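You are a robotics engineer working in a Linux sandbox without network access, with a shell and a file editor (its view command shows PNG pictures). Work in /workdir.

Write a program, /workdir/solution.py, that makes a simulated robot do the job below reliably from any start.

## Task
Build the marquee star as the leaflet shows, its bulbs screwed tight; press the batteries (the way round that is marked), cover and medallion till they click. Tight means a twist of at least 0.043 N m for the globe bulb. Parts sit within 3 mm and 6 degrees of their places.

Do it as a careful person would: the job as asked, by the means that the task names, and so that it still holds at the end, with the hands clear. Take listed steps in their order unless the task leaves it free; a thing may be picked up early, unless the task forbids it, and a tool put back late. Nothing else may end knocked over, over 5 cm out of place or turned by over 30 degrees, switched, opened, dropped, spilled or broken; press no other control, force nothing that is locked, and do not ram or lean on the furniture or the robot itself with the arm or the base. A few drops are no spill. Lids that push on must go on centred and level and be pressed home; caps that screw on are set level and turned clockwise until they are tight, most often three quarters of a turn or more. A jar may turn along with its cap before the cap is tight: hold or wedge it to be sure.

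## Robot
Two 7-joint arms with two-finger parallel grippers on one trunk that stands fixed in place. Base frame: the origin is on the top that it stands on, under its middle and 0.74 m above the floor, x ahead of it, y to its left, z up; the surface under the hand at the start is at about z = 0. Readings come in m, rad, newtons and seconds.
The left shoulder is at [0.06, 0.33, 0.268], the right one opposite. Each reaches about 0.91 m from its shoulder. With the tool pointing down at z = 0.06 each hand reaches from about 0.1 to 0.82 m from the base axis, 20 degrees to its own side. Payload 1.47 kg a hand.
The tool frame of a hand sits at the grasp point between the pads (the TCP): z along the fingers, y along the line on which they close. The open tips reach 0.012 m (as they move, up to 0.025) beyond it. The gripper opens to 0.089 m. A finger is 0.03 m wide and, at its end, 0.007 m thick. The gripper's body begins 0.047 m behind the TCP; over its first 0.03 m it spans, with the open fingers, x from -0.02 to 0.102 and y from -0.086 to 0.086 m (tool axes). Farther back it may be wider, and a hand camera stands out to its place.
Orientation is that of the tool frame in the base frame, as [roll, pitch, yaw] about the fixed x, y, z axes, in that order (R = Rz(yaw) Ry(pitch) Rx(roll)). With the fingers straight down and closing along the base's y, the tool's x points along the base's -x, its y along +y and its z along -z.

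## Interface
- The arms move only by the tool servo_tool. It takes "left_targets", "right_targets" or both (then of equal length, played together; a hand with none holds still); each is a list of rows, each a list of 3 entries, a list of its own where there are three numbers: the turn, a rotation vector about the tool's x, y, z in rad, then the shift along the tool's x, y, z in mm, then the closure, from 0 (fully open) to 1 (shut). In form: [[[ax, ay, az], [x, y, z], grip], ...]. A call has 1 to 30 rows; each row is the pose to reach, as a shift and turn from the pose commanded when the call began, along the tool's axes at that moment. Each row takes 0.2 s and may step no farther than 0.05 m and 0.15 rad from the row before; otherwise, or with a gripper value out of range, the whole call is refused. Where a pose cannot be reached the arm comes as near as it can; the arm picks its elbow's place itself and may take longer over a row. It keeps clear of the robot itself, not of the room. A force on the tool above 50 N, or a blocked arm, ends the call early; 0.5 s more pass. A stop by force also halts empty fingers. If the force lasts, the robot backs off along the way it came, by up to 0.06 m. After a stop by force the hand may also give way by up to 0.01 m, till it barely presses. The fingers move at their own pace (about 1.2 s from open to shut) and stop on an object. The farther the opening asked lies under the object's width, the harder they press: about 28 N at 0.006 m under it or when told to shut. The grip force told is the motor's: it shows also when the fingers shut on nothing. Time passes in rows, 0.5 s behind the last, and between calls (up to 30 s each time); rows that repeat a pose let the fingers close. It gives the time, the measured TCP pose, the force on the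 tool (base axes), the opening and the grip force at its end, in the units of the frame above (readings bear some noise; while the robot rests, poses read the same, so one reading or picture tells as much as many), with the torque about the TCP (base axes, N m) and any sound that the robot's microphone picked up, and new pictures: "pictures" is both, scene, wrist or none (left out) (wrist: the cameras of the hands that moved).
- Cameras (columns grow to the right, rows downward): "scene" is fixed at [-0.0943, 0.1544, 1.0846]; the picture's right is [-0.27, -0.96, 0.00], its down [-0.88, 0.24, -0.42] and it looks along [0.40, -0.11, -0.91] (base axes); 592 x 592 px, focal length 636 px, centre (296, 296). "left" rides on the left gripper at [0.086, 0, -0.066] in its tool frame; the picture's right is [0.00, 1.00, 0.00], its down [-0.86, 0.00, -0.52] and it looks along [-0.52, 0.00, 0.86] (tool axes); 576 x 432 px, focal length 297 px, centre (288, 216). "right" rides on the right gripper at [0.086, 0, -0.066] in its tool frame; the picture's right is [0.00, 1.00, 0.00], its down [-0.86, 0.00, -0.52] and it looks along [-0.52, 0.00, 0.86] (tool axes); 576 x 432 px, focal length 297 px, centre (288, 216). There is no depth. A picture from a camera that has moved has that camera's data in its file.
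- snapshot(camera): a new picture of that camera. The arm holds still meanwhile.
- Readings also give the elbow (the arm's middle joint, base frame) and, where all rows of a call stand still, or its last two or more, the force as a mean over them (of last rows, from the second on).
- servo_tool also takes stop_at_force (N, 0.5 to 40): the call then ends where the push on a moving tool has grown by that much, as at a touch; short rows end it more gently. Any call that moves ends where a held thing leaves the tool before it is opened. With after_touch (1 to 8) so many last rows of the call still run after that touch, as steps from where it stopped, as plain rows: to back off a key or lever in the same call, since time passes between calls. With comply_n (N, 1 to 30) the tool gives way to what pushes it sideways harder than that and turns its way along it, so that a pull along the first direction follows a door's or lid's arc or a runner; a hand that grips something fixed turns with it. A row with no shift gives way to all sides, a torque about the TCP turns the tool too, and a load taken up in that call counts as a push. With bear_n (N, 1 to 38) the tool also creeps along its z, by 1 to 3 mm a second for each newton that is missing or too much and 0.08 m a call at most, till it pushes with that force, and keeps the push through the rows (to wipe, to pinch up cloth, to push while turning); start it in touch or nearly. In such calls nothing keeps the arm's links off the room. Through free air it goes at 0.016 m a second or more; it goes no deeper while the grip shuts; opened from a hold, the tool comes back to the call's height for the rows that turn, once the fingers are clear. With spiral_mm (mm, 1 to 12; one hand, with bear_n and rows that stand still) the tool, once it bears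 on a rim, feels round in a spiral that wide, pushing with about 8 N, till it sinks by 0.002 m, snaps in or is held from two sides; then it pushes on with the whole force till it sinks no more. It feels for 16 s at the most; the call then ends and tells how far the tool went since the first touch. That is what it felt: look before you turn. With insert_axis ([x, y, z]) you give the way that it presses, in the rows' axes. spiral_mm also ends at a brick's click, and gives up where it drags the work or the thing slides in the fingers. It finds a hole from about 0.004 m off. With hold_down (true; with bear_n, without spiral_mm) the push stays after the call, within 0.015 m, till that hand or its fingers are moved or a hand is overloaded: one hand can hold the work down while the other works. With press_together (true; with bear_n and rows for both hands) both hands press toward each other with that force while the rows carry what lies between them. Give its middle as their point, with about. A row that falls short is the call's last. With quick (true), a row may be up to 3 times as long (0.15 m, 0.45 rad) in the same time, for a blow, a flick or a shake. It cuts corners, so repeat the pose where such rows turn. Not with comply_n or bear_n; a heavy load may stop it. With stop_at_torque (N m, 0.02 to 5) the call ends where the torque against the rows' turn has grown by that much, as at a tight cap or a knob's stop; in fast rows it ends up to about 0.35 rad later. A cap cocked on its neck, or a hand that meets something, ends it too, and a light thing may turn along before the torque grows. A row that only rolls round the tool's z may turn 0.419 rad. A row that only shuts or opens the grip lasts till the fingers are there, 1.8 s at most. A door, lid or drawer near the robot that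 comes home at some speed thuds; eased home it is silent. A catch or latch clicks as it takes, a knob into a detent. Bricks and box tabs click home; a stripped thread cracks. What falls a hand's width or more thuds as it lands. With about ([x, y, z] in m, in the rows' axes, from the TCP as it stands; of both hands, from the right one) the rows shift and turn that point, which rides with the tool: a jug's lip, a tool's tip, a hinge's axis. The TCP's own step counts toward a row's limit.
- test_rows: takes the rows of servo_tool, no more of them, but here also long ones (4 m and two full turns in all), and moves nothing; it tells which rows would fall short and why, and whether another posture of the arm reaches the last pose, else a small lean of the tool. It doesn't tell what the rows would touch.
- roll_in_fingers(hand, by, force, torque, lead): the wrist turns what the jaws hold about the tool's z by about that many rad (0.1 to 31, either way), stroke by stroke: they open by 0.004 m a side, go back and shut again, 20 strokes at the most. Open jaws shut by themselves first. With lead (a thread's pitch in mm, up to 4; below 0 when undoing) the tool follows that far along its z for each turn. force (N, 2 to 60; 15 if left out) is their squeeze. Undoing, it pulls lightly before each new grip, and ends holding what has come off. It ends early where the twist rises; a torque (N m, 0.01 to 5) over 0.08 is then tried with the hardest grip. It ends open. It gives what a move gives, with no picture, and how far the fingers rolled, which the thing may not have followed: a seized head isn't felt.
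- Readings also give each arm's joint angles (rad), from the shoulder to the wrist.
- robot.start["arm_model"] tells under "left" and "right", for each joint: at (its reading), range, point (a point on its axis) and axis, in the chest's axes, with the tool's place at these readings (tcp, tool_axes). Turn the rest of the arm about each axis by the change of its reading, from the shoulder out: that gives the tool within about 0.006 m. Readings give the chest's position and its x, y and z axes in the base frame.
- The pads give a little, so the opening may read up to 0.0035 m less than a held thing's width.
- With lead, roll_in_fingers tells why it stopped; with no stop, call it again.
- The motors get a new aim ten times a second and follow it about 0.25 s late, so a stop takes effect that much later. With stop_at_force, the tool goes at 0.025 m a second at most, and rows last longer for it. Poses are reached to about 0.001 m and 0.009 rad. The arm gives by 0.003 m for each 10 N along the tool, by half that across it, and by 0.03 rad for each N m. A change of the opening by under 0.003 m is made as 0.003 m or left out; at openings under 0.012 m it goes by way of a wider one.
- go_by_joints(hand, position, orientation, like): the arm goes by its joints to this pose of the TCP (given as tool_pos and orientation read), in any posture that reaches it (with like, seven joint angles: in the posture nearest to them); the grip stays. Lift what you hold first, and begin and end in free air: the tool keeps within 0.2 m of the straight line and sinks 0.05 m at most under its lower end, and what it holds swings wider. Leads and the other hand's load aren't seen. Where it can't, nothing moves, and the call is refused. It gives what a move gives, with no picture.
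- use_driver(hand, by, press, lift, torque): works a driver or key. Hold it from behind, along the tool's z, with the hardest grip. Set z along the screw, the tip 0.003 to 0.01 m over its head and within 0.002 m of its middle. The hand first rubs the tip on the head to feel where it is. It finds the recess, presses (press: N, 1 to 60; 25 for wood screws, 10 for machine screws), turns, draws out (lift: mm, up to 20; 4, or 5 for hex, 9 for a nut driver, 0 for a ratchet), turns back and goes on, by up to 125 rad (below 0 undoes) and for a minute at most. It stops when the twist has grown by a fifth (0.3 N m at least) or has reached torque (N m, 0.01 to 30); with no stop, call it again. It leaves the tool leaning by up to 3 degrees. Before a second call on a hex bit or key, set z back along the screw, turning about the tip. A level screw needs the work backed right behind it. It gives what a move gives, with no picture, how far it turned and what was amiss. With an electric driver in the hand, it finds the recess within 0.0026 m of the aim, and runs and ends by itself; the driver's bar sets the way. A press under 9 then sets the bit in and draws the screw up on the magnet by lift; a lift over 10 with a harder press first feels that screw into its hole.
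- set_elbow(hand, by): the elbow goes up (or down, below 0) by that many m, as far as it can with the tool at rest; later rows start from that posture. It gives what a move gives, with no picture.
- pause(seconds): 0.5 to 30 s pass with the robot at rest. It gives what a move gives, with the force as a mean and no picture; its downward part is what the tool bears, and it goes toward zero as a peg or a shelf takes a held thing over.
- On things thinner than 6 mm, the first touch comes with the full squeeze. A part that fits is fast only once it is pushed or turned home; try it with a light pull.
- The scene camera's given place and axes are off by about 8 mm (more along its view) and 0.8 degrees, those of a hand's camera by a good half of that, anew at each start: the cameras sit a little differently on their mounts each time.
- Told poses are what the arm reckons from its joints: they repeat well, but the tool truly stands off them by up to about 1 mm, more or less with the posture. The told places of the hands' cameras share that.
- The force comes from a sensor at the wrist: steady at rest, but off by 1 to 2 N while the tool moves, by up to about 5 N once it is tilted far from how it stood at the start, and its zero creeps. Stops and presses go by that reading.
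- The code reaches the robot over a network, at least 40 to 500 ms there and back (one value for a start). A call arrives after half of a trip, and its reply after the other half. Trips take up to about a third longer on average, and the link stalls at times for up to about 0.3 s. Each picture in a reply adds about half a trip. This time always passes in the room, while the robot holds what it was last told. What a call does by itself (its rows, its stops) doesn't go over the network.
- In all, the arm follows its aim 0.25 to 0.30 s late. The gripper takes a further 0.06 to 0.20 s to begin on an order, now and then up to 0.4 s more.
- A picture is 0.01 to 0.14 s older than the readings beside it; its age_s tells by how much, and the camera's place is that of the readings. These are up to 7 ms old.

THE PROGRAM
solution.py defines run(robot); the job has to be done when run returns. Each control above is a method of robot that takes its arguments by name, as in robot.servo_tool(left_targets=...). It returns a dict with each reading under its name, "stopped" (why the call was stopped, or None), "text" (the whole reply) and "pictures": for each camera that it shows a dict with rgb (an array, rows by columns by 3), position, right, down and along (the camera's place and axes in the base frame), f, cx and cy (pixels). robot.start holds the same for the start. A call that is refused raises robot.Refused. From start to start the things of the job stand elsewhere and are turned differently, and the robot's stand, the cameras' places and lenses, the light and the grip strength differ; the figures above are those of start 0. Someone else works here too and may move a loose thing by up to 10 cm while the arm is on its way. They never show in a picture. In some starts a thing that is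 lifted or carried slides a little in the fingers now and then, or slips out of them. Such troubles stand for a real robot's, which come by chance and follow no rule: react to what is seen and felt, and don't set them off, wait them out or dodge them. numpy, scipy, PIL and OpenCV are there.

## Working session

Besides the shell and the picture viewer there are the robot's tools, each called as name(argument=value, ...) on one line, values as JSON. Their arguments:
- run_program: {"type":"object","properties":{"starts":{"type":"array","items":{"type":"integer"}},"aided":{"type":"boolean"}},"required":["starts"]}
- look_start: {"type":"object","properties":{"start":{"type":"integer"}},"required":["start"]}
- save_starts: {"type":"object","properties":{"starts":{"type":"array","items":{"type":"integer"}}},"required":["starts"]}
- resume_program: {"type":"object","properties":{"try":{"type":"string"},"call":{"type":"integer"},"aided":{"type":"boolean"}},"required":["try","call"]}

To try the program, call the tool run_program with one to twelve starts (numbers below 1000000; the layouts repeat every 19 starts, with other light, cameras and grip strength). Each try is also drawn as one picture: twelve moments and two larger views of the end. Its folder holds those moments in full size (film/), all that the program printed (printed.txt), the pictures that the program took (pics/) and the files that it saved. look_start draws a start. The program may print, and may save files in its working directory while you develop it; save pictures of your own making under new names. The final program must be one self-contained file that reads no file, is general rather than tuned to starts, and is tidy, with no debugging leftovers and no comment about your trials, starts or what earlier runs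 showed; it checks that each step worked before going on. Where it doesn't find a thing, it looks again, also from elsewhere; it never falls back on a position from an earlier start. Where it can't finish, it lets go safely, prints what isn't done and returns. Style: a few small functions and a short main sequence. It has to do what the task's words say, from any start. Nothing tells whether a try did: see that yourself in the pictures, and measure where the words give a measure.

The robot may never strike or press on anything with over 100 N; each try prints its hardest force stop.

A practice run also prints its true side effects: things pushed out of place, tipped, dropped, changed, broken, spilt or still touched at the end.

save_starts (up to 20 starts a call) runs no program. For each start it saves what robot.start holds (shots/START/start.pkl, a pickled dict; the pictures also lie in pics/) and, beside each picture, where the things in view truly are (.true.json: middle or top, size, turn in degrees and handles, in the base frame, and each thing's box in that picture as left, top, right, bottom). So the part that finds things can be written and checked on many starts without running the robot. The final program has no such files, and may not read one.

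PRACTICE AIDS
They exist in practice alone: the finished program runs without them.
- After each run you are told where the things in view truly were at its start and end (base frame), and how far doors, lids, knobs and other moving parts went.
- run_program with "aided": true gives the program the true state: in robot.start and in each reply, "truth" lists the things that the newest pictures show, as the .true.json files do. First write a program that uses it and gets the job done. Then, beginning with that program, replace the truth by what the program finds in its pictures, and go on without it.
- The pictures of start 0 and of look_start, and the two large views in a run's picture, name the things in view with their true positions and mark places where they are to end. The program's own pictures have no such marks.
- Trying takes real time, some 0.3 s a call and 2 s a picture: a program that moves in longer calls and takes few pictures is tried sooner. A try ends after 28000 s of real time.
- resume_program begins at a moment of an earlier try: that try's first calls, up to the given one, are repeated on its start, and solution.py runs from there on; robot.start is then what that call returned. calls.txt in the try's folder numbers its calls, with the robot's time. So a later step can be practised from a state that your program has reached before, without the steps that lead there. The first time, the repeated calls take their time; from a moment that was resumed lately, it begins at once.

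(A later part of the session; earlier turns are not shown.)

```bash
cd /workdir && cat src/e_plan.py src/f_world.py
```

```text
# ---------------------------------------------------------------- keeping clear

def roomy(distances, obstacles):
    """Gaps to obstacles (centre, radius, margin); what lies within a margin counts only in part."""
    gaps = distances - obstacles[:, 3:4]
    return np.maximum(gaps - obstacles[:, 4:], 0.28 * gaps).min(initial=0.03)


def hand_clearance(poses, opening, obstacles, bounds):
    """The gap between the hand at each pose and the obstacles and bounds (planes)."""
    boxes = hand_boxes(opening)
    gaps = (bounds[:, 3] - apply(poses, corners(boxes).reshape(-1, 3)) @ bounds[:, :3].T).min((1, 2), initial=0.03)
    middles, halves = boxes.mean(1), (boxes[:, 1] - boxes[:, 0]) / 2
    for index, back in enumerate(inv(poses)):
        local = apply(back, obstacles[:, :3])
        local[:, 1] = abs(local[:, 1])
        near = (abs(local - (0.03, 0, -0.06)).max(1) - obstacles[:, 3] < 0.14)
        outside = norm(np.maximum(abs(local[near, None] - middles) - halves, 0), axis=2)
        gaps[index] = min(gaps[index], roomy(outside, obstacles[near]))
    return gaps


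def sphere_clearance(centres, radii, obstacles, bounds):
    """The gap between each set of spheres and the obstacles and bounds."""
    gaps = (bounds[:, 3] - centres @ bounds[:, :3].T - np.outer(radii, norm(bounds[:, :3], axis=1))).min((1, 2))
    tall = obstacles[obstacles[:, 2] + obstacles[:, 3] > (centres[..., 2] - radii).min(initial=1) - 0.05]
    return np.minimum(gaps, [roomy(cdist(tall[:, :3], group) - radii, tall) for group in centres])


def link_clearance(arm, joints, obstacles, bounds):
    return sphere_clearance(arm.chain.links(joints)[:, UPPER_ARM:], LINK_RADII[UPPER_ARM:], obstacles, bounds)


def crowding(gaps, least, ample):
    return np.where(gaps < least, np.inf, 2 * np.maximum(0, (ample - gaps) / (ample - least)) ** 2)


def posture_costs(arm, joints, obstacles, bounds):
    return arm.chain.strain(joints) + crowding(link_clearance(arm, joints, obstacles, bounds), 0.005, 0.025)


def postures(world, arm, poses):
    """The cost of the arm's best posture for each tool pose (infinite if there is none), and its joints."""
    chain, obstacles = arm.chain, world.obstacles(arm, parked=True)
    costs, best = np.full(len(poses), np.inf), np.zeros((len(poses), 7))
    near = norm(spot(poses @ shift(z=-0.247)) - chain.shoulder, axis=1) < 0.73
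    for swivel, flip in ((0, 0), (0.7, 0), (-0.7, 0), (1.4, 0), (-1.4, 0), (0.7, 2.5), (-0.7, -2.5)):
        todo = np.flatnonzero(near & (costs > 0.4 + 0.3 * abs(flip)))
        joints, reached = chain.solve(poses[todo], chain.seeds(poses[todo], swivel, flip))
        todo, joints = todo[reached], joints[reached]
        cost = posture_costs(arm, joints, obstacles, world.bounds)
        better = cost < costs[todo]
        costs[todo[better]], best[todo[better]] = cost[better], joints[better]
    return costs, best


def rate(world, arm, poses, opening, ignore=(), approach=None):
    """The cost of working at each tool pose, coming straight from the approach poses."""
    obstacles = world.obstacles(arm, ignore, parked=True)
    costs = np.where((slant(poses) > 1.2) | arm.shuns(poses), np.inf, 0.7 * slant(poses) + 0.6 * slant(poses) ** 2)
    free = np.flatnonzero(np.isfinite(costs))
    costs[free] += crowding(hand_clearance(poses[free], opening, obstacles, world.bounds), 0.001, 0.008)
    free = np.flatnonzero(np.isfinite(costs))
    strain, joints = postures(world, arm, poses[free])
    costs[free] += strain
    if approach is not None:
        free, joints = free[np.isfinite(strain)], joints[np.isfinite(strain)]
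        above, reached = arm.chain.solve(approach[free], joints)
        reached &= abs(above - joints).max(1, initial=0) < 1.0
        costs[free] += np.where(reached, posture_costs(arm, above, obstacles, world.bounds) / 2, np.inf)
        for poses_on_way in (approach[free], (approach[free] + poses[free]) / 2):
            costs[free] += crowding(hand_clearance(poses_on_way, opening, obstacles, world.bounds), 0.001, 0.008)
    return costs


def way_clearance(world, arm, joints):
    """The gap to the surroundings at each of a series of postures, with what the hand holds."""
    tools, obstacles = arm.chain.forward(joints)[0], world.obstacles(arm)
    bounds = np.vstack([world.bounds, (0, 0, -1, -0.035)])
    gaps = np.minimum(link_clearance(arm, joints, obstacles, world.bounds), hand_clearance(tools, arm.width, obstacles, bounds))
    if arm.load:
        solid = arm.load.kind.solid[::1 + len(arm.load.kind.solid) // 120]
        gaps = np.minimum(gaps, sphere_clearance(apply(tools @ arm.hold, solid[:, :3]), solid[:, 3], obstacles, bounds))
    return gaps


def is_clear(world, arm, route, least):
    """Whether the moves by the joints through these postures keep the least gap, or gain it soon after setting off."""
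    way = np.vstack([arm.joints, *(np.linspace(a, b, int(abs(b - a).max() / 0.07) + 3) for a, b in zip(route, route[1:]))])
    for part in (way[::6], way):
        gaps = way_clearance(world, arm, part)
        if (gaps < np.minimum(least, gaps[0] - 0.002 + 0.02 * abs(part - arm.joints).max(1))).any():
            return False
    return True


def plain_routes(arm, ends):
    """Ways through joint space between two postures: the direct one, then ever higher ones."""
    yield ends
    tools = arm.chain.forward(ends)[0]
    for height in (0.04, 0.08, 0.14, 0.22, 0.32):
        raised, _ = arm.chain.solve(shift(z=np.maximum(0, spot(tools)[:, 2].min() + height - spot(tools)[:, 2])) @ tools, ends)
        raised[:, 6] = ends[:, 6]
        yield [ends[0], *raised, ends[1]]
        yield [ends[0], raised[0], [raised[:, 0].mean(), *IN_FRONT[1:6], ends[:, 6].mean()], raised[1], ends[1]]


def detours(world, arm, ends, least):
    """Clear ways through random postures between each end and the open space in front.

    Only the way out may take several of them, so that the arm does not go into corners that are hard to leave.
    """
    random, ways = world.random, ([[ends[0]]], [[ends[1]]])
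    for side in (0, 1) * 80:
        way = ways[side][random.integers(len(ways[side])) * random.integers(2 - side)]
        stop = way[-1] + (IN_FRONT - way[-1]) * random.uniform(-0.2, 1.2, 7).clip(0, 1) + random.normal(0, 0.15, 7)
        stop = stop.clip(*(arm.chain.limits + (0.1, -0.1)).T)
        if is_clear(world, arm, [way[-1], stop], least):
            ways[side].append([*way, stop])
            for other in ways[1 - side][:1] + ways[1 - side][1:][-3:]:
                if is_clear(world, arm, [stop, other[-1]], least):
                    yield np.array([*way, stop, *other[::-1]][::1 - 2 * side])


def clear_routes(world, arm, goal):
    """Ways to the goal posture: first those with ample room, then narrow ones."""
    ends = np.array([arm.joints, goal])
    for least in np.minimum((0.018, 0.005), max(0, way_clearance(world, arm, ends).min() - 0.002)):
        yield from (np.array(route) for route in plain_routes(arm, ends) if is_clear(world, arm, np.array(route), least))
        yield from detours(world, arm, ends, least)


def legs(arm, start, end):
    """Splits a joint move until the tool stays near the straight line in each piece."""
    path = spot(arm.chain.forward(np.linspace(start, end, 9))[0])
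    line = np.linspace(path[0], path[-1], 9)
    if norm(path - line, axis=1).max() < 0.12 and path[:, 2].min() > line[:, 2].min() - 0.03:
        return [end] if abs(end - start).max() > 0.004 else []
    return legs(arm, start, (start + end) / 2) + legs(arm, (start + end) / 2, end)


def go_to_posture(world, arm, goal):
    """Follows a clear route, or ever higher ones where the robot refuses; returns whether the arm got there."""
    for refusals in range(6):
        found = list(islice(clear_routes(world, arm, goal), 2 * refusals + 1))
        if not found:
            return False
        way = [joints for start, end in zip(found[-1], found[-1][1:]) for joints in legs(arm, start, end)]
        if all(arm.swing(joints) or refusals > 2 and arm.trace(joints) for joints in way):
            return True
    return False


def park(world, arm):
    goal = np.append(PARKED[:6], np.clip(arm.joints[6], -2.5, 2.5))
    if abs(arm.body(arm.joints) - arm.body(goal)).max() > 0.025 and not go_to_posture(world, arm, goal):
        raise Setback(f"can't get the {arm.name} arm out of the way")


def travel(world, arm, pose, working):
    """Takes the tool to the pose, in a posture that gets straight on to the working pose; returns whether it could."""
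    costs, joints = postures(world, arm, working[None])
    joints, reached = arm.chain.solve(pose[None], joints)
    if np.isfinite(costs[0]) and reached[0] and not arm.shuns(working):
        park(world, world.other(arm))
        arm.barred.append(working)
        if go_to_posture(world, arm, joints[0]) and arm.can_follow(between(arm.aim, working, 6)):
            arm.barred.pop()
            return True
    return False


def travel_to_best(world, arm, poses, costs, height=0.0):
    """Takes the tool that high over the cheapest pose that it can get to; returns that pose's number."""
    for index in np.argsort(costs)[:np.isfinite(costs).sum()][:20]:
        if travel(world, arm, shift(z=height) @ poses[index], poses[index]):
            return index
    raise Setback(f"the {arm.name} arm can't get there")


def viewpoint(camera, yaw, lean):
    """The tool pose that puts its camera there, looking down and leaning toward the yaw."""
    return frame(camera) @ turn(z=yaw) @ turn(y=-lean) @ DOWN @ inv(CAMERA)


def vantage(world, arm, target, height, yaw, tilts=(0, 0.3, -0.3, 0.6)):
    """Takes the hand to where it looks at the target from that high, as near to the yaw and upright as it can."""
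    yaws = np.array([0, 0.5, -0.5, 1, -1, 2, -2, 3])
    poses = combine(frame(target), turn(z=yaw + yaws), turn(y=tilts), DOWN, shift(z=-height))
    costs = rate(world, arm, poses, FULL_OPENING + 0.02) + np.repeat(abs(yaws), len(tilts))
    travel_to_best(world, arm, poses, costs)


# ---------------------------------------------------------------- finding things

NEEDED = ((FACE, 1), (HOLDER, 1), (REST, 1), (BATTERY, 2), (COVER, 1), (MEDALLION, 1), (BULB, 5))
SURVEY = ((0.54, 0.15, 1.6, 0.13), (0.47, 0.16, 1.7, 0.6), (0.42, 0.28, 2.3, 0.6), (0.18, 0.15, -1.3, 0.4))
SECOND_LOOK = ((0.3, 0.08, -0.9, 0.0), (0.43, 0.1, 0.0, 0.3), (0.34, 0.26, 1.4, 0.45))


class World:
    """The arms and what is known to lie around them."""

    def __init__(self, robot):
        self.robot, self.arms = robot, [Arm(robot, "left"), Arm(robot, "right")]
        self.things, self.table, self.covered, self.shell = [], None, None, None
        self.bounds, self.random = np.array([[0, 0, -1, -0.29]]), np.random.default_rng(0)

    def other(self, arm):
        return self.arms[1 - self.arms.index(arm)]

    def clicked(self):
        return any(arm.clicked for arm in self.arms)

    def forget_barred(self):
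        for arm in self.arms:
            arm.barred.clear()

    def all(self, kind):
        return [thing for thing in self.things if thing.kind is kind]

    def obstacles(self, arm, ignore=(), parked=False):
        """Spheres to keep clear of, each with a margin: the robot won't go close to itself."""
        other = self.other(arm)
        robot = np.vstack([POST, arm.pedestal, other.body(PARKED if parked else other.joints)])
        things = [spheres(thing.solid()) for thing in self.things if thing not in (arm.load, *ignore)]
        return np.vstack([spheres(robot, 0.02), *things])

    def on_table(self, step, centre=(0.4, 0), radius=1.0, margin=0.0):
        points = grid(*(middle + np.arange(-radius, radius, step) for middle in centre[:2]), 0)
        return points[(points[:, :2] @ self.table[:, :2].T + self.table[:, 2]).max(1) < -margin]

    def places(self, kind, centre=(0.4, 0), radius=1.1):
        """Where a loose thing may have its origin: on the table, on flat things or in a seat."""
        points = self.on_table(kind.step, centre, radius, 0.05 if kind is LEAFLET else -0.02)
        if kind not in (LEAFLET, SHELL, HOLDER, REST, FACE):
            flat = [thing.solid() for thing in self.things if thing.kind in (HOLDER, REST)]
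            flat += [Thing(FACE, self.shell.pose @ seat).solid() for seat in self.shell.seats(FACE)]
            for solid in flat:
                gaps, nearest = KDTree(solid[:, :2]).query(points[:, :2], distance_upper_bound=0.007)
                points[np.isfinite(gaps), 2] = solid[nearest[np.isfinite(gaps)], 2]
        points[:, 2] += kind.height
        if kind is BULB:
            points = np.vstack([points, *(spot(holder.pose @ STANDS) for holder in self.all(HOLDER))])
        if kind in SEATS:
            points = np.vstack([points, spot(self.shell.pose @ SEATS[kind])])
        return points[norm(points[:, :2] - centre[:2], axis=1) < radius]

    def stance(self, globe):
        """The direction of the stem if a bulb with its globe there stands in the holder or in a socket."""
        seats = np.vstack([self.shell.pose @ SEATS[BULB], *(holder.pose @ STANDS for holder in self.all(HOLDER))])
        offsets = spot(seats) - globe
        for offset in offsets[(norm(offsets[:, :2], axis=1) < 0.014) & (abs(offsets[:, 2] + 0.001) < 0.007)]:
            return unit(np.append(offset[:2] * ramp(norm(offset[:2]), 0.0015, 0.003), -0.028))
        return None

    def taken(self, kind, but=None):
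        """The origins of the known things of a kind, loose or mounted."""
        return np.array([(9, 9, 9), *(spot(thing.pose) for thing in self.all(kind) if thing is not but),
                         *(spot(self.shell.pose @ seat) for seat in self.shell.seats(kind))])

    def mask(self, view):
        trunks = [arm.body(arm.joints)[:len(arm.pedestal) + UPPER_ARM] for arm in self.arms]
        view.hide_spheres(np.vstack([POST, *trunks]) - (0, 0, 0, 0.002))
        for leaflet in self.all(LEAFLET):
            view.hide(leaflet.solid()[:, :3])
        return view

    def look(self, arm):
        """A new picture. What the hand holds is measured in it and then masked."""
        view = View(self.robot.snapshot(camera=arm.name)["pictures"][arm.name], arm)
        if arm.load:
            measure_hold(arm, view)
            view.hide_spheres(arm.load.solid() + (0, 0, 0, 0.005))
        return self.mask(view)


def measure_hold(arm, view):
    """Finds how the load sits between the fingers now; it may have slid or swung since it was gripped."""
    arm.check_load()
    kind, pose = arm.load.kind, arm.pose @ arm.gripped
    shape, spread = GLOBE_ALONE if kind is BULB else kind, (0.002, 0.0004, 0.002, 0.006, 0.06, 0.04)
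    pose, support = refine([view], shape, pose, spread, arm.pose)
    if support < 0.8:
        spread = np.array([0.003, 0.0005, 0.004, 0.03, 0.08, 0.08]) * ((1, 1, 1, 0, 0, 0) if kind is BULB else 1)
        starts = nudged(arm.pose @ arm.hold, arm.pose, np.random.default_rng(0).normal(size=(40, 6)) * spread)
        fits = [refine([view], shape, start, spread, arm.pose, (12, 8, 5, 3, 2, 2)) for start in starts]
        slid, better = max(fits, key=lambda fit: fit[1] - 20 * apart(pose, fit[0]))
        if better > support + 0.1:
            pose, support, arm.gripped = slid, better, inv(arm.pose) @ slid
    if support < 0.35:
        raise Setback(f"can't make out the {kind.name} in the fingers")
    if kind is BULB:
        pose = held_stem(view, pose)
    arm.load.pose, arm.hold = pose, inv(arm.pose) @ pose


def oriented(views, thing, pose):
    """Of the poses with that outline, the one whose marks show, or else the nearest to the thing's last one."""
    twins = pose @ thing.kind.twins
    scores = np.maximum(likeness(views, thing.marks, twins), 0.55) if thing.marks else 0
    return twins[np.argmax(scores - 0.01 * norm(rotvec(inv(thing.pose) @ twins), axis=1))]


def outline(world, views, thing, pose, doubt):
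    """Fits the thing's edges near the pose; returns the pose and the share of the edges that agree."""
    kind = thing.kind
    if kind is BULB:
        pose, support = refine(views, GLOBE_ALONE, pose, (doubt, doubt, 0.001, 0, 0, 0), reaches=(10, 6, 3, 2))
        stem = world.stance(spot(pose))
        if stem is None:
            lying = DIRECTIONS[DIRECTIONS[:, 2] > -0.72]
            unlikely = 0.1 * abs(lying[:, 2] + 0.39).clip(0, 0.8) + 0.06 * norm(lying - thing.pose[:3, 2], axis=1)
            pose = find_stem(views, pose, lying, -unlikely)
            stem = pose[:3, 2]
        return pointing(spot(pose), stem), support
    spread = (doubt, doubt, 0.0007, 0.003, 0.003, 0.1 * (kind is not MEDALLION))
    fitted, support = refine(views, kind, pose, spread, reaches=(12, 8, 5, 3, 2, 2))
    if kind is COVER and spot(pose)[2] < 0.003 and open_ends(views, fitted) < -0.015:
        fitted, support = refine(views, kind, fitted @ turn(z=np.pi / 2), spread)
    return level(fitted, spot(pose)[2]), support


def recognise(world, thing, view):
    """Finds the thing in the view, where it was or up to 0.14 m from there; returns whether it did."""
    pose, support = outline(world, [view], thing, thing.pose, 0.004)
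    if support < 0.6:
        found = search([view], thing.kind, world.places(thing.kind, spot(thing.pose), 0.14), 1, world.taken(thing.kind, thing))
        for guess in (guess for guess, score in found if score > 0.5):
            other, better = outline(world, [view], thing, oriented([view], thing, guess), 0.004)
            if better > max(support, 0.7 if norm(spot(other) - spot(thing.pose)) > 0.02 else 0):
                pose, support = other, better
    if support >= 0.55:
        thing.pose = pose
    return support >= 0.55


def locate(world, arm, thing):
    """Looks at the thing from where the hand is, then from higher up and other sides; returns the view."""
    yaw = heading(arm.pose @ DOWN)
    for height, around_by in ((0.16, 0), (0.22, 2.1), (0.22, -2.1), (None, None)):
        view = world.look(arm)
        if recognise(world, thing, view):
            return view
        if height:
            vantage(world, arm, spot(thing.pose), height, yaw + around_by)
    raise Setback(f"the {thing.kind.name} is not where it was")


def inspect(world, thing, yaw=0.0):
    """Takes a close look at the thing, a slanting one if a hand can get there; returns the view."""
    arms = sorted(world.arms, key=lambda arm: abs(norm(spot(thing.pose) - arm.chain.shoulder) - 0.5))
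    for tilts, arm in product(((0, -0.3), (0.3, 0.6)), arms):
        with suppress(Setback):
            vantage(world, arm, spot(thing.pose), 0.08, heading(thing.pose) + yaw, tilts)
            return locate(world, arm, thing)
    raise Setback(f"can't get a look at the {thing.kind.name}")


def look_around(world, stations):
    views = []
    for arm, side in zip(world.arms, (1, -1)):
        for x, y, yaw, lean in stations:
            pose = viewpoint((x, side * y, 0.5), side * yaw, lean)
            if travel(world, arm, pose, pose):
                views.append(world.look(arm))
    return views


def find_one(world, views, kind):
    found = search(views, kind, world.places(kind), 4)
    if not found or found[0][1] < 0.6:
        raise Setback(f"can't find the {kind.name}")
    return found[0][0]


def find_room(world, views):
    """Finds the table, the leaflet on it and the wall behind the leaflet; a leaning bound keeps clear of the wall's rail."""
    x, y = np.arange(-0.3, 1.1, 0.01), np.arange(-1, 1, 0.01)
    cells = grid(x, y, 0)
    green = share(views, "table", cells).reshape(len(y), len(x)) > 0.6
    labels = ndimage.label(ndimage.binary_opening(green, iterations=2))[0].ravel()
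    top = cells[labels == np.bincount(labels)[1:].argmax() + 1]
    world.table, world.covered = ConvexHull(top[:, :2]).equations, cells[~green.ravel()]
    leaflet = find_one(world, views, LEAFLET)
    world.things = [Thing(LEAFLET, leaflet)]
    axes = (leaflet @ turn(z=np.linspace(-0.45, 0.45, 91)))[:, :3, :2]
    back = axes[np.ptp(top @ axes, axis=1).prod(1).argmin(), :, 0]
    edge = (top @ back).max()
    world.bounds = np.array([[0, 0, -2, -0.002], [-1, 0, 0, 0.36], [*back, edge + 0.025], [*back[:2], -0.12, edge - 0.031]])
    for view in views:
        world.mask(view)


def find_shell(world, views):
    pose = find_one(world, views, SHELL)
    world.shell = world.shell or Thing(SHELL, pose)
    world.shell.pose = oriented(views, world.shell, pose)
    world.things = [*world.all(LEAFLET), world.shell]


def find_parts(world, views):
    """Finds what is still loose; returns whether all of it was found."""
    world.things, complete = [*world.all(LEAFLET), world.shell], True
    for kind, count in NEEDED:
        count -= len(world.shell.seats(kind))
        found = search(views, kind, world.places(kind), count, world.taken(kind)) if count else []
        things = [Thing(kind, pose) for pose, score in found[:count] if score > 0.72]
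        for thing in things:
            thing.pose = oriented(views, thing, thing.pose)
            if kind.edges:
                thing.pose = outline(world, views, thing, thing.pose, 0.003)[0]
        world.things += things
        complete &= len(things) == count
    return complete


def calibrate(world, arm):
    """Finds how the arm's camera really sits, from views of the shell's rim with the wrist turned."""
    shell, views = world.shell, []
    first = np.arctan2(*(spot(shell.pose) - arm.chain.shoulder)[1::-1])
    for yaw, height in zip(first + np.array([0.7, 2.3, 3.9, 5.5]), (0.17, 0.11, 0.17, 0.11)):
        vantage(world, arm, spot(shell.pose @ shift(z=0.042)), height, yaw)
        views.append(world.look(arm))
    guess = settle(views, SHELL.probes, shell.pose, (0.008, 0.008, 0, 0, 0, 0.05))[0]

    def placed(change):
        return guess @ frame((*change[6:8], 0), (0, 0, change[8]))

    change, support = fit_edges(
        views, SHELL, lambda change: [inv(view.told @ frame(change[:3], change[3:6])) @ placed(change) for view in views],
        (*[0.005] * 3, *[0.012] * 3, 0.006, 0.006, 0.05), (20, 14, 10, 7, 5, 3, 2, 2))
    if support < 0.7:
        raise Setback("the views of the shell don't agree")
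    arm.mount, arm.doubt = frame(change[:3], change[3:6]), 0.001
    shell.pose = oriented(views, shell, placed(change))


def survey(world, stations):
    """Finds everything anew with the hands' cameras; the first time, also calibrates them."""
    views = look_around(world, stations)
    if not world.all(LEAFLET):
        find_room(world, views)
    find_shell(world, views)
    for arm in reversed(world.arms):
        if arm.doubt > 0.001:
            calibrate(world, arm)
    if not find_parts(world, views) and stations == SURVEY:
        find_parts(world, views + look_around(world, SECOND_LOOK))
```

```bash
cd /workdir && cat src/g_handling.py
```

```text
# ---------------------------------------------------------------- picking and placing

HOVER = 0.07
EASY = 3.5              # the cost up to which a grip and its seat leave the arm ample room
LYING = 1.97            # the angle from straight up of the stem of a bulb that rests on its globe and its tip


def standing(thing):
    return slant(thing.pose) < 0.45


def grips(thing):
    """Tool poses that grip the thing."""
    kind, stem = thing.kind, thing.pose[:3, 2]
    if kind is BULB:
        depth = shift(z=-kind.tips - fingertip(kind.width))
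        if standing(thing):
            return combine(aimed(frame(spot(thing.pose)) @ DOWN, stem), turn(z=around(12)), depth)
        yaws = np.array([0, .26, -.26, .52, -.52, .8, -.8, 1.57, -1.57, 2.35, -2.35, 2.75, -2.75, np.pi])
        tilts = np.array([-.25, 0, .25, .5, .65, .8, .95, 1.1])
        return combine(frame(spot(thing.pose)), turn(z=np.arctan2(-stem[1], -stem[0]) + yaws),
                       shift(z=0.006 * abs(np.sin(tilts))) @ turn(y=tilts), DOWN, depth)
    tilts = np.array([0, .25, -.25, .5, -.5, .7, -.7])
    lean = (shift(z=(0.015 - 0.013 * abs(tilts)) * abs(np.sin(tilts))) @ turn(y=tilts) @ DOWN
            @ shift(x=0.013 * tilts, z=-fingertip(kind.width)))
    yaws = heading(thing.pose) + around({BATTERY: 2, COVER: 4}.get(kind, 12))
    along = (0, 0.007, -0.007, 0.014, -0.014) if kind is BATTERY else 0
    return combine(frame(spot(thing.pose) + (0, 0, kind.tips)), turn(z=yaws), shift(x=along), lean)


def cramped_grips(thing):
    """Many more grips, a little off centre, shallower or askew, for a thing that has little room round it."""
    poses, middle = np.resize(grips(thing), (1500, 4, 4)), shift(z=fingertip(thing.kind.width) + min(0, thing.kind.tips))
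    along, deeper, roll, yaw = (np.random.default_rng(0).uniform(-1, 1, (1500, 4)) * thing.kind.leeway).T
    return poses @ middle @ turn(x=roll, z=yaw) @ shift(x=along, z=deeper) @ inv(middle)


def approach(grip, height=HOVER):
    """The tool pose that much higher than the grip, on the way in to it: midway between straight down and straight ahead."""
    back = height / (1 + np.cos(slant(grip)))
    return shift(z=back) @ grip @ shift(z=-back)


def seat_costs(world, arm, thing, tools):
    return rate(world, arm, tools, thing.kind.width + 0.008, [thing], shift(z=HOVER) @ tools) + 0.6 * slant(tools) ** 2


def best_grip(world, thing, seats, poses, opening, limit):
    """The arm, the grip and the opening that best take the thing to one of the seats; None if all cost over the limit."""
    if thing.kind is BULB:
        poses = poses[hand_clearance(poses, BULB.width + 0.004, spheres(thing.solid()[2:]), np.zeros((0, 4))) > 0.001]
    if thing.kind is BULB and slant(seats[0]) < 0.45:      # to find a hole, the camera has to see the stem
        poses = poses[unit(spot(poses @ CAMERA) - spot(thing.pose)) @ thing.pose[:3, 2] > -0.75]
    if thing.kind is COVER and spot(seats)[0, 2] > 0.005:  # in the shell there is room for fingers only at its skirts
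        poses = poses[abs(poses[:, :3, 1] @ thing.pose[:3, 1]) > 0.5]
    tools = (seats @ inv(thing.pose))[None] @ poses[:, None]
    least, options = slant(tools).min(1, initial=np.pi), []
    for arm in world.arms:
        costs = rate(world, arm, poses, opening, [thing], approach(poses)) + 0.5 * ~arm.is_at(approach(poses))
        costs += 20 * norm((spot(poses) - spot(thing.pose))[:, :2], axis=1)
        options += [(costs[i] + 0.7 * least[i] + 1.2 * least[i] ** 2, costs[i], arm, i) for i in np.flatnonzero(costs < limit)]
    found = []
    for bound, cost, arm, index in sorted(options, key=lambda option: option[0])[:150]:
        if len(found) == 8 or bound > limit or any(total < bound + 0.2 for total, _ in found):
            break
        cost += seat_costs(world, arm, thing, tools[index]).min()
        if cost < limit:
            found.append((cost, (arm, poses[index], opening)))
    return min(found, key=lambda entry: entry[0])[1] if found else None


def choose(world, thing, seats, limit):
    choice = best_grip(world, thing, seats, grips(thing), thing.kind.width + 0.014, limit)
    if choice or limit <= EASY:
        return choice
    return best_grip(world, thing, seats, cramped_grips(thing), thing.kind.width + 0.009, limit)


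def close_on(world, arm, thing, grip):
    """Goes straight in to the grip and shuts the fingers if the thing is still there; else comes back out."""
    opening, expected = arm.opening, thing.pose
    arm.reach(approach(grip, 0.045))
    blocked = arm.move(grip, pace=0.005, stop_at_force=4)
    if recognise(world, thing, world.look(arm)) and not thing.has_left(expected) and not blocked:
        arm.set_opening(0)
        if abs(arm.width - thing.kind.width) < 0.003:
            hold = inv(arm.pose) @ thing.pose
            arm.load, arm.clicked, world.other(arm).clicked = thing, False, False
            arm.gripped = arm.hold = shift(y=-hold[1, 3]) @ hold
            return True
        arm.set_opening(opening)
    arm.reach(approach(grip))
    return False


def grasp(world, thing, seats, limit=np.inf):
    """Grips the thing so that it can go on to one of the seats; returns the arm, or None if there is no such grip."""
    seen = False
    for _ in range(12):
        choice = choose(world, thing, seats, limit)
        if choice is None:
            break
        arm, grip, opening, expected = *choice, thing.pose
        ready = seen and arm.is_at(approach(grip))
        arm.set_opening(opening)
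        if travel(world, arm, approach(grip), grip):
            if ready and close_on(world, arm, thing, grip):
                return arm
            locate(world, arm, thing)
            seen = True
            if ready and not thing.has_left(expected):
                arm.barred.append(grip)
    return None


def lift(arm):
    """Lifts the load clear: straight out of a hole, else back the way that the hand came."""
    start = arm.aim
    arm.reach(shift(z=0.012) @ start, pace=0.004, stop_at_force=8)
    arm.reach(approach(start))


def line_up(world, arm, base, seats):
    """Brings the load just over the best of the seats, which are given in the base's frame; returns that seat.

    The load may hide the base there; then the hand looks at the base from aside once.
    """
    located = False
    for _ in range(6):
        tools = base.pose @ seats @ inv(arm.hold)
        costs = seat_costs(world, arm, arm.load, tools) + 0.5 * ~arm.is_at(shift(z=HOVER) @ tools)
        seat = seats[travel_to_best(world, arm, tools, costs, HOVER)]
        if not recognise(world, base, world.look(arm)) and not located:
            locate(world, arm, base)
        located, tool = True, base.pose @ seat @ inv(arm.hold)
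        if arm.is_at(shift(z=HOVER) @ tool):
            arm.reach(shift(z=HOVER) @ tool)
            arm.reach(shift(z=0.02) @ tool, pace=0.005, stop_at_force=4)
            recognise(world, base, world.look(arm))
            if apart(tool, base.pose @ seat @ inv(arm.hold), 0.06) < 0.006:
                return seat
            arm.reach(shift(z=HOVER) @ tool)
    raise Setback(f"can't line the {arm.load.kind.name} up")


def lower(arm, pose):
    """Lowers the load onto the pose until it touches; returns how high over it that was."""
    tool = pose @ inv(arm.hold) @ inv(arm.pose) @ arm.aim
    if not arm.move(shift(z=0.015) @ tool, pace=0.005, stop_at_force=3):
        arm.move(shift(z=-0.007) @ tool, pace=0.0015, stop_at_force=3)
    arm.check_load()
    arm.load.pose = arm.pose @ arm.hold
    return spot(arm.load.pose)[2] - spot(pose)[2]


def feel_in(arm):
    """Bears on the load where it has touched and feels round until it slides in; returns how far it sank."""
    start = arm.pose
    arm.play(np.tile(arm.aim, (5, 1, 1)), bear_n=8, spiral_mm=2.5, insert_axis=list(-arm.aim[2, :3]))
    arm.check_load()
    arm.aim, arm.load.pose = arm.pose, arm.pose @ arm.hold
    return spot(start)[2] - spot(arm.pose)[2]


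def set_in(world, arm, base, seats, slack):
    """Sets the load into one of the seats; a touch more than the slack over it, or none, means that it has missed.

    After a miss it tries a little to each side or, with the snug medallion, feels round; and then it looks again.
    """
    snug = arm.load.kind is MEDALLION
    for _ in range(4):
        seat = line_up(world, arm, base, seats)
        for offset in [np.zeros(3), *ring(0.0016, 0, 5)[[0, 2, 4, 1, 3]]][:1 if snug else 6]:
            height = lower(arm, frame(offset) @ base.pose @ seat)
            if snug and height > slack:
                height -= feel_in(arm)
            if -0.0055 < height < slack:
                return seat
            arm.rise(max(0.006, 0.018 - height))
            if height < 0:
                break
        arm.rise(HOVER - 0.018)
    raise Setback(f"the {arm.load.kind.name} does not go into its place")


def release(arm):
    thing, arm.load = arm.load, None
    if thing.kind is not BULB:
        thing.pose = level(thing.pose, spot(thing.pose)[2])
    arm.set_opening(thing.kind.width + 0.008)
    arm.rise(0.06)


def free_spots(world, thing, rests):
    """Poses on clear parts of the table, near its middle, in which the thing touches it when it is turned so."""
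    points, solid = world.on_table(0.03, (0.33, 0), 0.6, 0.07), thing.kind.solid
    others = np.vstack([world.covered, *(other.solid()[:, :3] for other in world.things if other is not thing)])
    room = KDTree(others[:, :2]).query(points[:, :2])[0] - norm(solid[:, :3], axis=1).max()
    best = np.argsort(0.06 * norm(points - (0.33, 0, 0), axis=1) - np.minimum(room, 0.04))[:6]
    heights = np.maximum(0, (solid[:, 3] - apply(rests, solid[:, :3])[..., 2]).max(-1))
    return combine(frame(points[best]), turn(z=around(8)), shift(z=heights) @ rests)


def set_down(world, arm, spots):
    tools = spots @ inv(arm.hold)
    lower(arm, spots[travel_to_best(world, arm, tools, seat_costs(world, arm, arm.load, tools), HOVER)])
    release(arm)


def shift_one(world, things, limit):
    """Moves one of the things to a better spot, a bulb with its stem lowered if it can; returns whether it moved one."""
    plans = [(thing, turn(y=min(LYING, np.pi - slant(thing.pose) + 1.1))) for thing in things if thing.kind is BULB]
    for thing, rest in plans + [(thing, frame(rotvec=rotvec(thing.pose))) for thing in things if not standing(thing)]:
        spots = free_spots(world, thing, rest)
        arm = grasp(world, thing, spots, limit)
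        if arm:
            lift(arm)
            set_down(world, arm, spots)
            return True
    return False


def fetch(world, things, seats):
    """Picks up one of the things for one of the seats; one that lies awkwardly, by way of a better spot."""
    if not things:
        raise Setback("a part is missing")
    lying = things[0].kind is BULB and not standing(things[0])
    for limit in (EASY, 1.6 * EASY) * lying + (np.inf,) * 3:
        for thing in things:
            arm = grasp(world, thing, seats, limit)
            if arm:
                lift(arm)
                return arm
        if not shift_one(world, things, limit) and limit > 2 * EASY:
            for thing in things:
                with suppress(Setback):
                    inspect(world, thing)
    world.forget_barred()
    raise Setback(f"no hand can take the {things[0].kind.name} to its place")
```

```bash
cd /workdir && cat src/h_job.py
```

```text
# ---------------------------------------------------------------- the job

ATTEMPTS = 8
GIVE = 0.00015    # how far the tool gives sideways, for each newton
TIGHT = 0.085     # N m; twice the twist that is asked for
LEAD = 0.00033    # how far a bulb sinks, for each radian


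def open_seats(shell, kind, turns):
    """The shell's empty seats for a kind of part, each at as many turns as the part may have there."""
    filled = np.array([(9, 9, 9), *map(spot, shell.seats(kind))])
    return combine(SEATS[kind][cdist(spot(SEATS[kind]), filled).min(1) > 0.02], turn(z=around(turns)))


def put_in(world, kind, turns, slack):
    """Lays a loose part into the shell and lets go of it; returns the arm, the part and its seat."""
    seats = open_seats(world.shell, kind, turns)
    arm = fetch(world, world.all(kind), world.shell.pose @ seats)
    part, seat = arm.load, set_in(world, arm, world.shell, seats, slack)
    release(arm)
    return arm, part, seat


def mount(world, part, seat):
    world.things = [thing for thing in world.things if thing is not part]
    world.shell.mount(part.kind, seat)
    world.forget_barred()


def press_home(world, arm, part, seat, top):
    """Presses with shut fingers on the part's top, ever harder, until it clicks."""
    yaw = heading(arm.aim @ DOWN) - heading(world.shell.pose)
    pokes = frame(spot(seat) + (0, 0, top + fingertip(0))) @ turn(z=(yaw, yaw + np.pi)) @ DOWN
    tools = world.shell.pose @ pokes
    costs = {hand: rate(world, hand, tools, 0, [part], shift(z=0.06) @ tools) + 0.5 * apart(hand.aim, tools, 0.3).clip(0, 1)
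             for hand in world.arms}
    arm = min(costs, key=lambda hand: costs[hand].min())
    arm.set_opening(0)
    poke = pokes[travel_to_best(world, arm, tools, costs[arm], 0.06)]
    recognise(world, world.shell, world.look(arm))
    arm.reach(shift(z=0.012) @ world.shell.pose @ poke)
    arm.move(shift(z=-0.008) @ world.shell.pose @ poke, pace=0.0015, stop_at_force=3)
    for force in (10, 16, 22, 28, 34):
        if not world.clicked():
            eased = shift(*GIVE * arm.force[:2]) @ arm.aim
            arm.play(np.tile(eased, (10, 1, 1)), bear_n=force)
    if world.clicked():
        mount(world, part, seat)
    arm.rise(HOVER)
    if not world.clicked():
        raise Setback(f"the {part.kind.name} did not click")


def fit_battery(world):
    press_home(world, *put_in(world, BATTERY, 1, 0.009), top=0.007)


def fit_cover(world):
    for cover, yaw in product(world.all(COVER), around(4)):
        if open_ends([inspect(world, cover, yaw)], cover.pose) > 0.015:
            break
    press_home(world, *put_in(world, COVER, 2, 0.003), top=0.016)


def fit_face(world):
    mount(world, *put_in(world, FACE, 5, 0.003)[1:])


def fit_medallion(world):
    press_home(world, *put_in(world, MEDALLION, 20, 0.003), top=0.024)


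def stand_bulb(world, arm=None):
    """Stands the bulb in the arm's hand, or else a lying one, in the holder, where it can be taken from straight above."""
    if not world.all(HOLDER):
        raise Setback("can't find the holder")
    holder = world.all(HOLDER)[0]
    taken = world.taken(BULB, arm and arm.load)
    stands = combine(STANDS[cdist(spot(holder.pose @ STANDS), taken).min(1) > 0.044], turn(z=around(12)))
    arm = arm or fetch(world, world.all(BULB), holder.pose @ stands)
    set_in(world, arm, holder, stands, 0.003)
    release(arm)


def free_roll(world, arm, sense):
    """How far the tool can roll on in that sense, up to 2.8 rad."""
    rolls = np.arange(1, 29) * 0.1
    gaps = hand_clearance(arm.aim @ turn(z=sense * rolls), BULB.width + 0.012, world.obstacles(arm), world.bounds)
    blocked = (gaps < min(0.005, 0.8 * gaps[0])) | (abs(arm.joints[6] + arm.chain.roll_sense * sense * rolls) > 2.9)
    return rolls[blocked].min(initial=2.9) - 0.1


def turn_back(world, arm, socket):
    """Takes a new, upright grip on the bulb, at its middle and as far round as there is room."""
    arm.set_opening(BULB.width + 0.012)
    arm.aim = arm.pose
    arm.reach(socket @ turn(z=heading(inv(socket) @ arm.pose)) @ shift(z=-BULB.tips - fingertip(BULB.width)))
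    arm.play(arm.aim @ turn(z=-free_roll(world, arm, -1) * np.arange(1, 9) / 8))
    arm.set_opening(0)
    if abs(arm.width - BULB.width) > 0.003:
        raise Setback("the bulb is not in its socket")


def screw_tight(world, arm, socket, brisk):
    """Turns the bulb clockwise, briskly by that angle and then bit by bit, until the twist is high; returns how far.

    A twist does not count while the fingers have crept down to where they may meet the shell's rim.
    """
    twists, twist, turned = [arm.twist], 0.0, 0.0
    for _ in range(200):
        low = spot(arm.pose)[2] < spot(socket)[2] + 0.006
        if twist > TIGHT and not low:
            return turned
        if low or free_roll(world, arm, 1) < 0.4 or "out of reach" in arm.reply["text"]:
            turn_back(world, arm, socket)
        start, guard = arm.pose, {"stop_at_torque": 0.1} if brisk > turned + 0.3 else {}
        step = 0.04 if twist > 0.3 * TIGHT and not guard else 0.14
        angles = np.arange(step, max(step + 0.01, min(free_roll(world, arm, 1), brisk - turned) * bool(guard)), step)
        if arm.play(socket @ turn(z=angles) @ inv(socket) @ arm.aim, bear_n=3, **guard):
            brisk = 0
        turned += heading(inv(start) @ arm.pose)
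        twist = arm.twist - np.median(twists)
        twists.append(arm.twist)
    raise Setback("the bulb does not get tight")


def fit_bulb(world):
    shell, seats = world.shell, open_seats(world.shell, BULB, 12)
    begun = [bulb for bulb in world.all(BULB) if norm(spot(shell.pose @ seats) - spot(bulb.pose), axis=1).min() < 0.014]
    arm = grasp(world, begun[0], begun[0].pose[None]) if begun else None
    if not begun:
        if not any(map(standing, world.all(BULB))):
            stand_bulb(world)
        arm = fetch(world, list(filter(standing, world.all(BULB))), shell.pose @ seats)
        set_in(world, arm, shell, shift(z=0.0035) @ seats, 0.003)
    elif arm is None:
        raise Setback("no hand can take the bulb in the socket")
    bulb, arm.load = arm.load, None
    seat = seats[norm(spot(shell.pose @ seats) - spot(bulb.pose), axis=1).argmin()]
    world.things.remove(bulb)
    turned = screw_tight(world, arm, frame(spot(shell.pose @ seat)) @ DOWN, 0 if begun else 17)
    if min(spot(bulb.pose)[2], 0.069) - LEAD * turned > spot(seat)[2]:
        raise Setback("the bulb is stuck before it has sunk in")
    mount(world, bulb, shift(z=-0.0035) @ seat)
    arm.set_opening(BULB.width + 0.012)
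    arm.rise(HOVER)


def put_away(world, arm):
    """Puts the load down: a bulb in the holder, else on a free spot, or at the worst on what is below."""
    kind = arm.load.kind
    with suppress(Setback):
        if kind is BULB:
            stand_bulb(world, arm)
    with suppress(Setback):
        if arm.holds():
            set_down(world, arm, free_spots(world, arm.load, turn(y=(LYING, 2.4)) if kind is BULB else np.eye(4)))
    for _ in range(10):
        if arm.holds() and arm.move(shift(z=-0.05) @ arm.aim, pace=0.003, stop_at_force=3):
            release(arm)


def clear_hands(world):
    """Raises the hands and puts down what they still hold."""
    for arm in world.arms:
        if not arm.holds():
            arm.load = None
            arm.set_opening(arm.opening or arm.width + 0.012)
        if spot(arm.pose)[2] < 0.16:
            arm.move(shift(z=0.17 - spot(arm.pose)[2]) @ arm.aim, pace=0.005, stop_at_force=10)
        if arm.load:
            put_away(world, arm)


STEPS = {BATTERY: fit_battery, COVER: fit_cover, FACE: fit_face, BULB: fit_bulb, MEDALLION: fit_medallion}


def still_to_do(world):
    return [kind for kind in SEATS for _ in SEATS[kind][len(world.shell.seats(kind)) if world.shell else 0:]]


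def run(robot):
    world, stations, failures = World(robot), SURVEY, []
    for arm in world.arms:
        arm.move(shift(z=max(0, 0.36 - spot(arm.pose)[2])) @ arm.pose)
    while still_to_do(world) and failures.count(len(still_to_do(world))) < ATTEMPTS:
        try:
            clear_hands(world)
            survey(world, stations)
            for kind in still_to_do(world):
                STEPS[kind](world)
        except (Setback, robot.Refused) as trouble:
            print("Setback:", trouble)
            stations = SURVEY + SECOND_LOOK
            failures.append(len(still_to_do(world)))
    with suppress(Setback, robot.Refused):
        clear_hands(world)
    print("Not done:", ", ".join(kind.name for kind in still_to_do(world)) or "nothing")
```

```bash
cd /workdir && ls runs/022_start74 runs/022_start74/film | head -60; cat runs/022_start74/printed.txt; cat tmp/t4.py; cat tmp/lf3.py; cat tmp/dry.py; cat tmp/lay.py; cat dev/lib.py; cat tmp/sub.py
```

```text
runs/022_start74:
calls.txt
film
film.png
pics
printed.txt
solution.py

runs/022_start74/film:
00_0s.png
01_57s.png
02_125s.png
03_202s.png
04_359s.png
05_552s.png
06_897s.png
07_1120s.png
08_1381s.png
09_1700s.png
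10_2091s.png
11_2519s.png
Setback: can't get a look at the cover
Setback: no hand can take the bulb to its place
Setback: no hand can take the bulb to its place
Setback: no hand can take the bulb to its place
Setback: no hand can take the bulb to its place
Setback: no hand can take the bulb to its place
Setback: no hand can take the bulb to its place
Setback: no hand can take the bulb to its place
Setback: no hand can take the bulb to its place
Not done: bulb, medallion
exec(open('/workdir/dev/lib.py').read()); exec(open('/workdir/dev/replay.py').read())
travel=vantage=lambda *a,**k:None
_fe=fit_edges; last=[0]
def fit_edges(*a,**k):
    r=_fe(*a,**k); last[0]=r[1]; return r
def far_views(r,w):
    o=[]
    while r.k<len(r.shots) and abs(r.shots[r.k][2]['pictures'][r.shots[r.k][1]]['position'][2]-0.5)<0.02: o.append(w.look(w.arms[r.shots[r.k][1]=='right']))
    return o
def prep(run):
    r=Replay(run); w=World(r); r.world=w
    views=far_views(r,w)
    find_room(w,views); find_shell(w,views); s=run[-7:]+' wall %.0f'%(w.bounds[1,3]*1000)+' leaf '+fmt(err(r.truth,LEAFLET,w.things[0].pose))
    for a in reversed(w.arms):
        try: calibrate(w,a); s+=' cal %.2f '%last[0]+fmt(err(r.truth,SHELL,w.shell.pose))
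        except Setback as e: s+=' CALFAIL %.2f'%last[0]
    return r,w,views,s
if __name__=='__main__':
  for run in sys.argv[1:]:
    r,w,views,s=prep(run); t=time.time()
    ok=find_parts(w,views); print(s,ok,'%.0fs'%(time.time()-t))
    print('    ',' '.join(th.kind.name[-7:][:4]+' '+fmt(err(r.truth,th.kind,th.pose)) for th in w.things[2:]))
exec(open('/workdir/tmp/t4.py').read().split("if __name__")[0])
for run in sorted(glob.glob('runs/021_*'))[int(sys.argv[1])::2]:
    r,w,views,s=prep(run); ok=find_parts(w,views); print(run[-7:],show(w.shell.pose)[[0,1,5]],ok,len(w.things),flush=True)
# kinematic dry run: planning only
exec(open('/workdir/tmp/lay.py').read())
import traceback
class Fake:
    class Refused(Exception): pass
    def __init__(s,start):
        s.start=start; s.state=dict(start); s.ch={n:Arm(s,n).chain for n in('left','right')}; s.n=0; s.width=None; s.turned=0; s.notes=[]
    def put(s,n,T,q,text=''):
        s.n+=1; s.state=dict(s.state); s.state[n+'_tool_pos']=list(spot(T)); s.state[n+'_orientation']=list(Rotation.from_matrix(T[:3,:3]).as_euler('xyz')); s.state[n+'_joint angles']=list(q); s.state['stopped']=None; s.state['text']=text
        return s.state
    def go_by_joints(s,hand,position,orientation,like): return s.put(hand,frame(position,Rotation.from_euler('xyz',orientation).as_rotvec()),like)
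    def test_rows(s,**kw): return {'text':'ok'}
    def servo_tool(s,**kw):
        n='left' if 'left_targets' in kw else 'right'; rows=kw[n+'_targets']
        T0=frame(s.state[n+'_tool_pos'],Rotation.from_euler('xyz',s.state[n+'_orientation']).as_rotvec()); q=np.array([s.state[n+'_joint angles']]); text=''
        T=T0@frame(np.array(rows[-1][1])/1000,rows[-1][0])
        if kw.get('bear_n')==3: s.turned+=rows[-1][0][2]; T=shift(z=-0.00036*rows[-1][0][2])@T
        q,ok=s.ch[n].solve(T[None],q)
        if not ok[0]: s.notes.append('IK?')
        st=s.put(n,T,q[0]); op=0.0887*(1-rows[-1][2]); st[n+'_gripper_width']=s.width if op<0.001 and s.width else op
        st[n+'_wrist_torque']=[0,0,0.2*(s.turned>19.6)]; st['heard']='snap' if kw.get('bear_n',0)>5 else ''
        return st
def wrap(name,before=None,after=None):
    f=globals()[name]
    def g(*a,**k):
        if before: before(*a,**k)
        r=f(*a,**k)
        if after: after(r,*a,**k)
        return r
    globals()[name]=g
World.look=lambda s,arm:None
def recognise(w,th,v): return True
open_ends=lambda *a:1
def lower(arm,pose):
    arm.move(pose@inv(arm.hold)); arm.load.pose=arm.pose@arm.hold; return 0.0
def note(x): W.robot.notes.append(x)
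def _co(w,arm,th,g): w.robot.width=th.kind.width; w.robot.turned=0
wrap('close_on',_co,lambda r,w,arm,th,g:note('%s%s%.0f%s[%.1f+%.1f]'%(th.kind.name[:2].upper(),arm.name[0],np.degrees(slant(g)),'*'*(_op[0]<th.kind.width+.012),*_op[1:])))
_op=[0,0,0]
def _ch(r,w,th,seats,*a):
    if r:
        arm,g,op=r; _op[:]=op,rate(w,arm,g[None],op,[th],approach(g)[None])[0],seat_costs(w,arm,th,seats@inv(th.pose)@g).min()
wrap('choose',None,_ch)
def _rel(arm):
    note('>%.0f'%np.degrees(slant(arm.pose))); th=arm.load
    if th.kind is BULB and not standing(th) and th.pose[2,2]<0: th.pose=pointing(spot(th.pose)*(1,1,0)+(0,0,.0185),unit(np.append(unit(th.pose[:2,2]),-0.23)))
wrap('release',_rel)
_dt=detours
def detours(*a):
    yield from _dt(*a)
wrap('shift_one',lambda *a:note('SHIFT%.1f'%a[-1])); wrap('turn_back',lambda *a:note('.'))
def _nt(r,w,arm,pose,working):
    if r: return
    c,q=postures(w,arm,working[None]); q2,ok=arm.chain.solve(pose[None],q)
    x=''
    if np.isfinite(c[0]) and ok[0]:
        best=[0]
        x='%s->%s ends %s best %.1f'%(arm.joints,q2[0],way_clearance(w,arm,np.array([arm.joints,q2[0]]))*1000,best[0]*1000)
    note('NT(%s %s %s)'%(arm.name[0],(spot(pose)*1000).round(),x) if VERB else 'NT%.1f+%.1f'%tuple(_op[1:]))
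VERB='-v' in sys.argv
if VERB: sys.argv.remove('-v')
wrap('travel',None,_nt)
wrap('mount',None,lambda r,*a:note('|'))
def survey(w,st): pass
def jiggle(w,rng):
    for th in w.things[2:]:
        if th.kind in (HOLDER,REST,BATTERY) or standing(th) or rng.random()<0.4: continue
        for _ in range(50):
            a=rng.uniform(0,6.28); P=shift(*rng.uniform(.03,.1)*np.array([np.cos(a),np.sin(a)]))@th.pose
            if th.kind is BULB: P=pointing(spot(P),apply(turn(z=rng.uniform(0,6.28)),P[None,:3,2])[0])
            S=Thing(th.kind,P).solid(); O=np.vstack([POST,*(a.pedestal for a in w.arms),*(o.solid() for o in w.things if o is not th)]); O=O[O[:,2]<0.11]
            if (cdist(S[:,:2],O[:,:2])-S[:,3:]-O[:,3]).min()>0.007 and (S[:,:2]@w.table[:,:2].T+w.table[:,2]).max()<-0.02: th.pose=P; break
for arg in sys.argv[1:]:
    n,_,seed=arg.partition(':'); t=time.process_time(); W=w=load(int(n),Fake)
    if seed: jiggle(w,np.random.default_rng(int(seed)))
    if __import__('os').environ.get('UP'):
        rng=np.random.default_rng(int(n))
        for th in w.all(BULB)[:3]:
            if not standing(th): th.pose=pointing(spot(th.pose),unit(np.append(rng.normal(size=2)*0.3,1)))
    try:
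        for arm in w.arms: arm.move(shift(z=max(0,0.36-spot(arm.pose)[2]))@arm.pose)
        for kind in still_to_do(w): STEPS[kind](w)
        res='OK'
    except Setback as e: res='FAIL %s %s'%(e,[(t.kind.name,show(t.pose).round().tolist()) for t in w.all(kind)]); pickle.dump(([(t.kind.name,t.pose) for t in w.things],w.shell.parts and [(k.name,p) for k,p in w.shell.parts]),open('/workdir/tmp/fail_%s.pkl'%arg.replace(':','_'),'wb'))
    except Exception: res='CRASH '+traceback.format_exc()
    import re
    print(arg,res,'%.0fs'%(time.process_time()-t),w.robot.n,re.sub(r'(\. )+',lambda m:'.%d '%(len(m[0])//2),' '.join(w.robot.notes)+' '),flush=True)
exec(open('/workdir/dev/lib.py').read())
KINDS={k.name:k for k in (LEAFLET,SHELL,FACE,HOLDER,REST,BATTERY,COVER,MEDALLION,BULB)}
def load(n,robot=None):
    d=pickle.load(open('/workdir/lay/%d.pkl'%n,'rb'))
    class R: start=d['start']
    if robot: R=robot(d['start'])
    w=World(R); w.table,w.bounds,w.covered=d['table'],d['bounds'],d['covered']
    w.bounds=np.vstack([w.bounds,[-1,0,0,0.36]])
    w.things=[Thing(KINDS[k],p) for k,p in d['things']]; w.shell=w.things[1]
    for a in w.arms: a.doubt=0.001
    return w
def plan_view(w,centre,half=0.16,size=480,hands=()):
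    im=np.full((size,size,3),255,np.uint8); sc=size/2/half
    px=lambda p:(int(size/2-(p[1]-centre[1])*sc),int(size/2-(p[0]-centre[0])*sc))
    for b in np.vstack([POST[POST[:,2]<.2],*(a.pedestal for a in w.arms)]): cv2.circle(im,px(b),max(1,int(b[3]*sc)),(200,200,200),1)
    for t in w.things:
        for b in t.solid():
            if b[2]<0.12: cv2.circle(im,px(b),max(1,int(b[3]*sc)),(0,0,255) if t.kind is BULB else (120,60,0),1)
    for T,op in hands:
        for box in corners(hand_boxes(op)):
            cv2.polylines(im,[cv2.convexHull(np.array([px(p) for p in apply(T,box)]))],True,(0,160,0),1)
    return im
import glob,pickle,json,sys,time
for _f in sorted(glob.glob('/workdir/src/*.py')): exec(compile(open(_f).read(),_f,'exec'))
exec(open('/workdir/dev/rec.py').read())
np.set_printoptions(precision=1,suppress=True,linewidth=170)
class FakeArm:
    def __init__(s,pose,width,mount=np.eye(4),doubt=0.001): s.pose=pose;s.width=width;s.mount=mount;s.doubt=doubt
def old(f,fix=None):
    d=pickle.load(open(f,'rb'));T=np.eye(4);T[:3,:3]=d['R'];T[:3,3]=d['p']
    v=View(d['pic'],FakeArm(T,d['w'],np.eye(4) if fix is None else frame(fix[:3],fix[3:6]),0.008 if fix is None else 0.001));v.rgb=d['pic']['rgb'];return v
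PAL={'table':(0,90,0),'white':(255,255,255),'cream':(255,255,0),'wood':(160,100,60),'gold':(255,140,0),'dark':(255,0,255),'blue':(0,0,255),'red':(255,0,0)}
def classes(v):
    o=sum(v.colours[k][...,None]*np.array(c) for k,c in PAL.items())/np.maximum(1,sum(v.colours[k] for k in PAL))[...,None]
    return (o*(0.35+0.65*v.open[...,None])).astype(np.uint8)[...,::-1]
def overlay(v,items,sc=1,crop=None):
    im=cv2.resize((np.clip(v.image/2.6,0,1)**0.8*255).astype(np.uint8)[...,::-1],None,fx=sc,fy=sc,interpolation=cv2.INTER_CUBIC)
    for kind,pose in items:
        rel=inv(v.camera)@pose
        if kind.edges:
            P,E_,N=v.edges(kind,rel,2);px=v.pixels(apply(rel,P));good=abs(np.nan_to_num(((px-E_)*N).sum(1),nan=9))<1
        else: px=v.pixels(apply(rel,kind.solid[::3,:3]));good=np.ones(len(px),bool)
        for p,g in zip(px,good): cv2.circle(im,tuple(((p.clip(-999,999)+.5)*sc-.5).round().astype(int)),1,(255,255,0) if g else (255,0,255),-1)
    if crop:
        c=((v.pixels(spot(inv(v.camera)@items[0][1]))+.5)*sc).astype(int).clip(0,(576*sc,432*sc));h=crop//2
        im=cv2.copyMakeBorder(im,h,h,h,h,0)[c[1]:c[1]+crop,c[0]:c[0]+crop]
    return im
def sheet_out(ims,cols,sc=1):
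    ims=list(ims)+[ims[0]*0]*(-len(ims)%cols)
    M=np.vstack([np.hstack(ims[k:k+cols]) for k in range(0,len(ims),cols)])
    cv2.imwrite('/workdir/tmp/m.png',cv2.resize(M,None,fx=sc,fy=sc,interpolation=3) if sc!=1 else M)
def show(T): return np.r_[spot(T)*1000,np.degrees(Rotation.from_matrix(T[:3,:3]).as_euler('xyz'))]
def sub(f,a,b):
    f='/workdir/'+f
    s=open(f).read(); assert s.count(a)==1,(f,s.count(a),a); open(f,'w').write(s.replace(a,b))
def between_(f,a,b,new):
    f='/workdir/'+f
    s=open(f).read(); i=s.index(a); j=s.index(b,i) if b else len(s); open(f,'w').write(s[:i]+new+s[j:])
```

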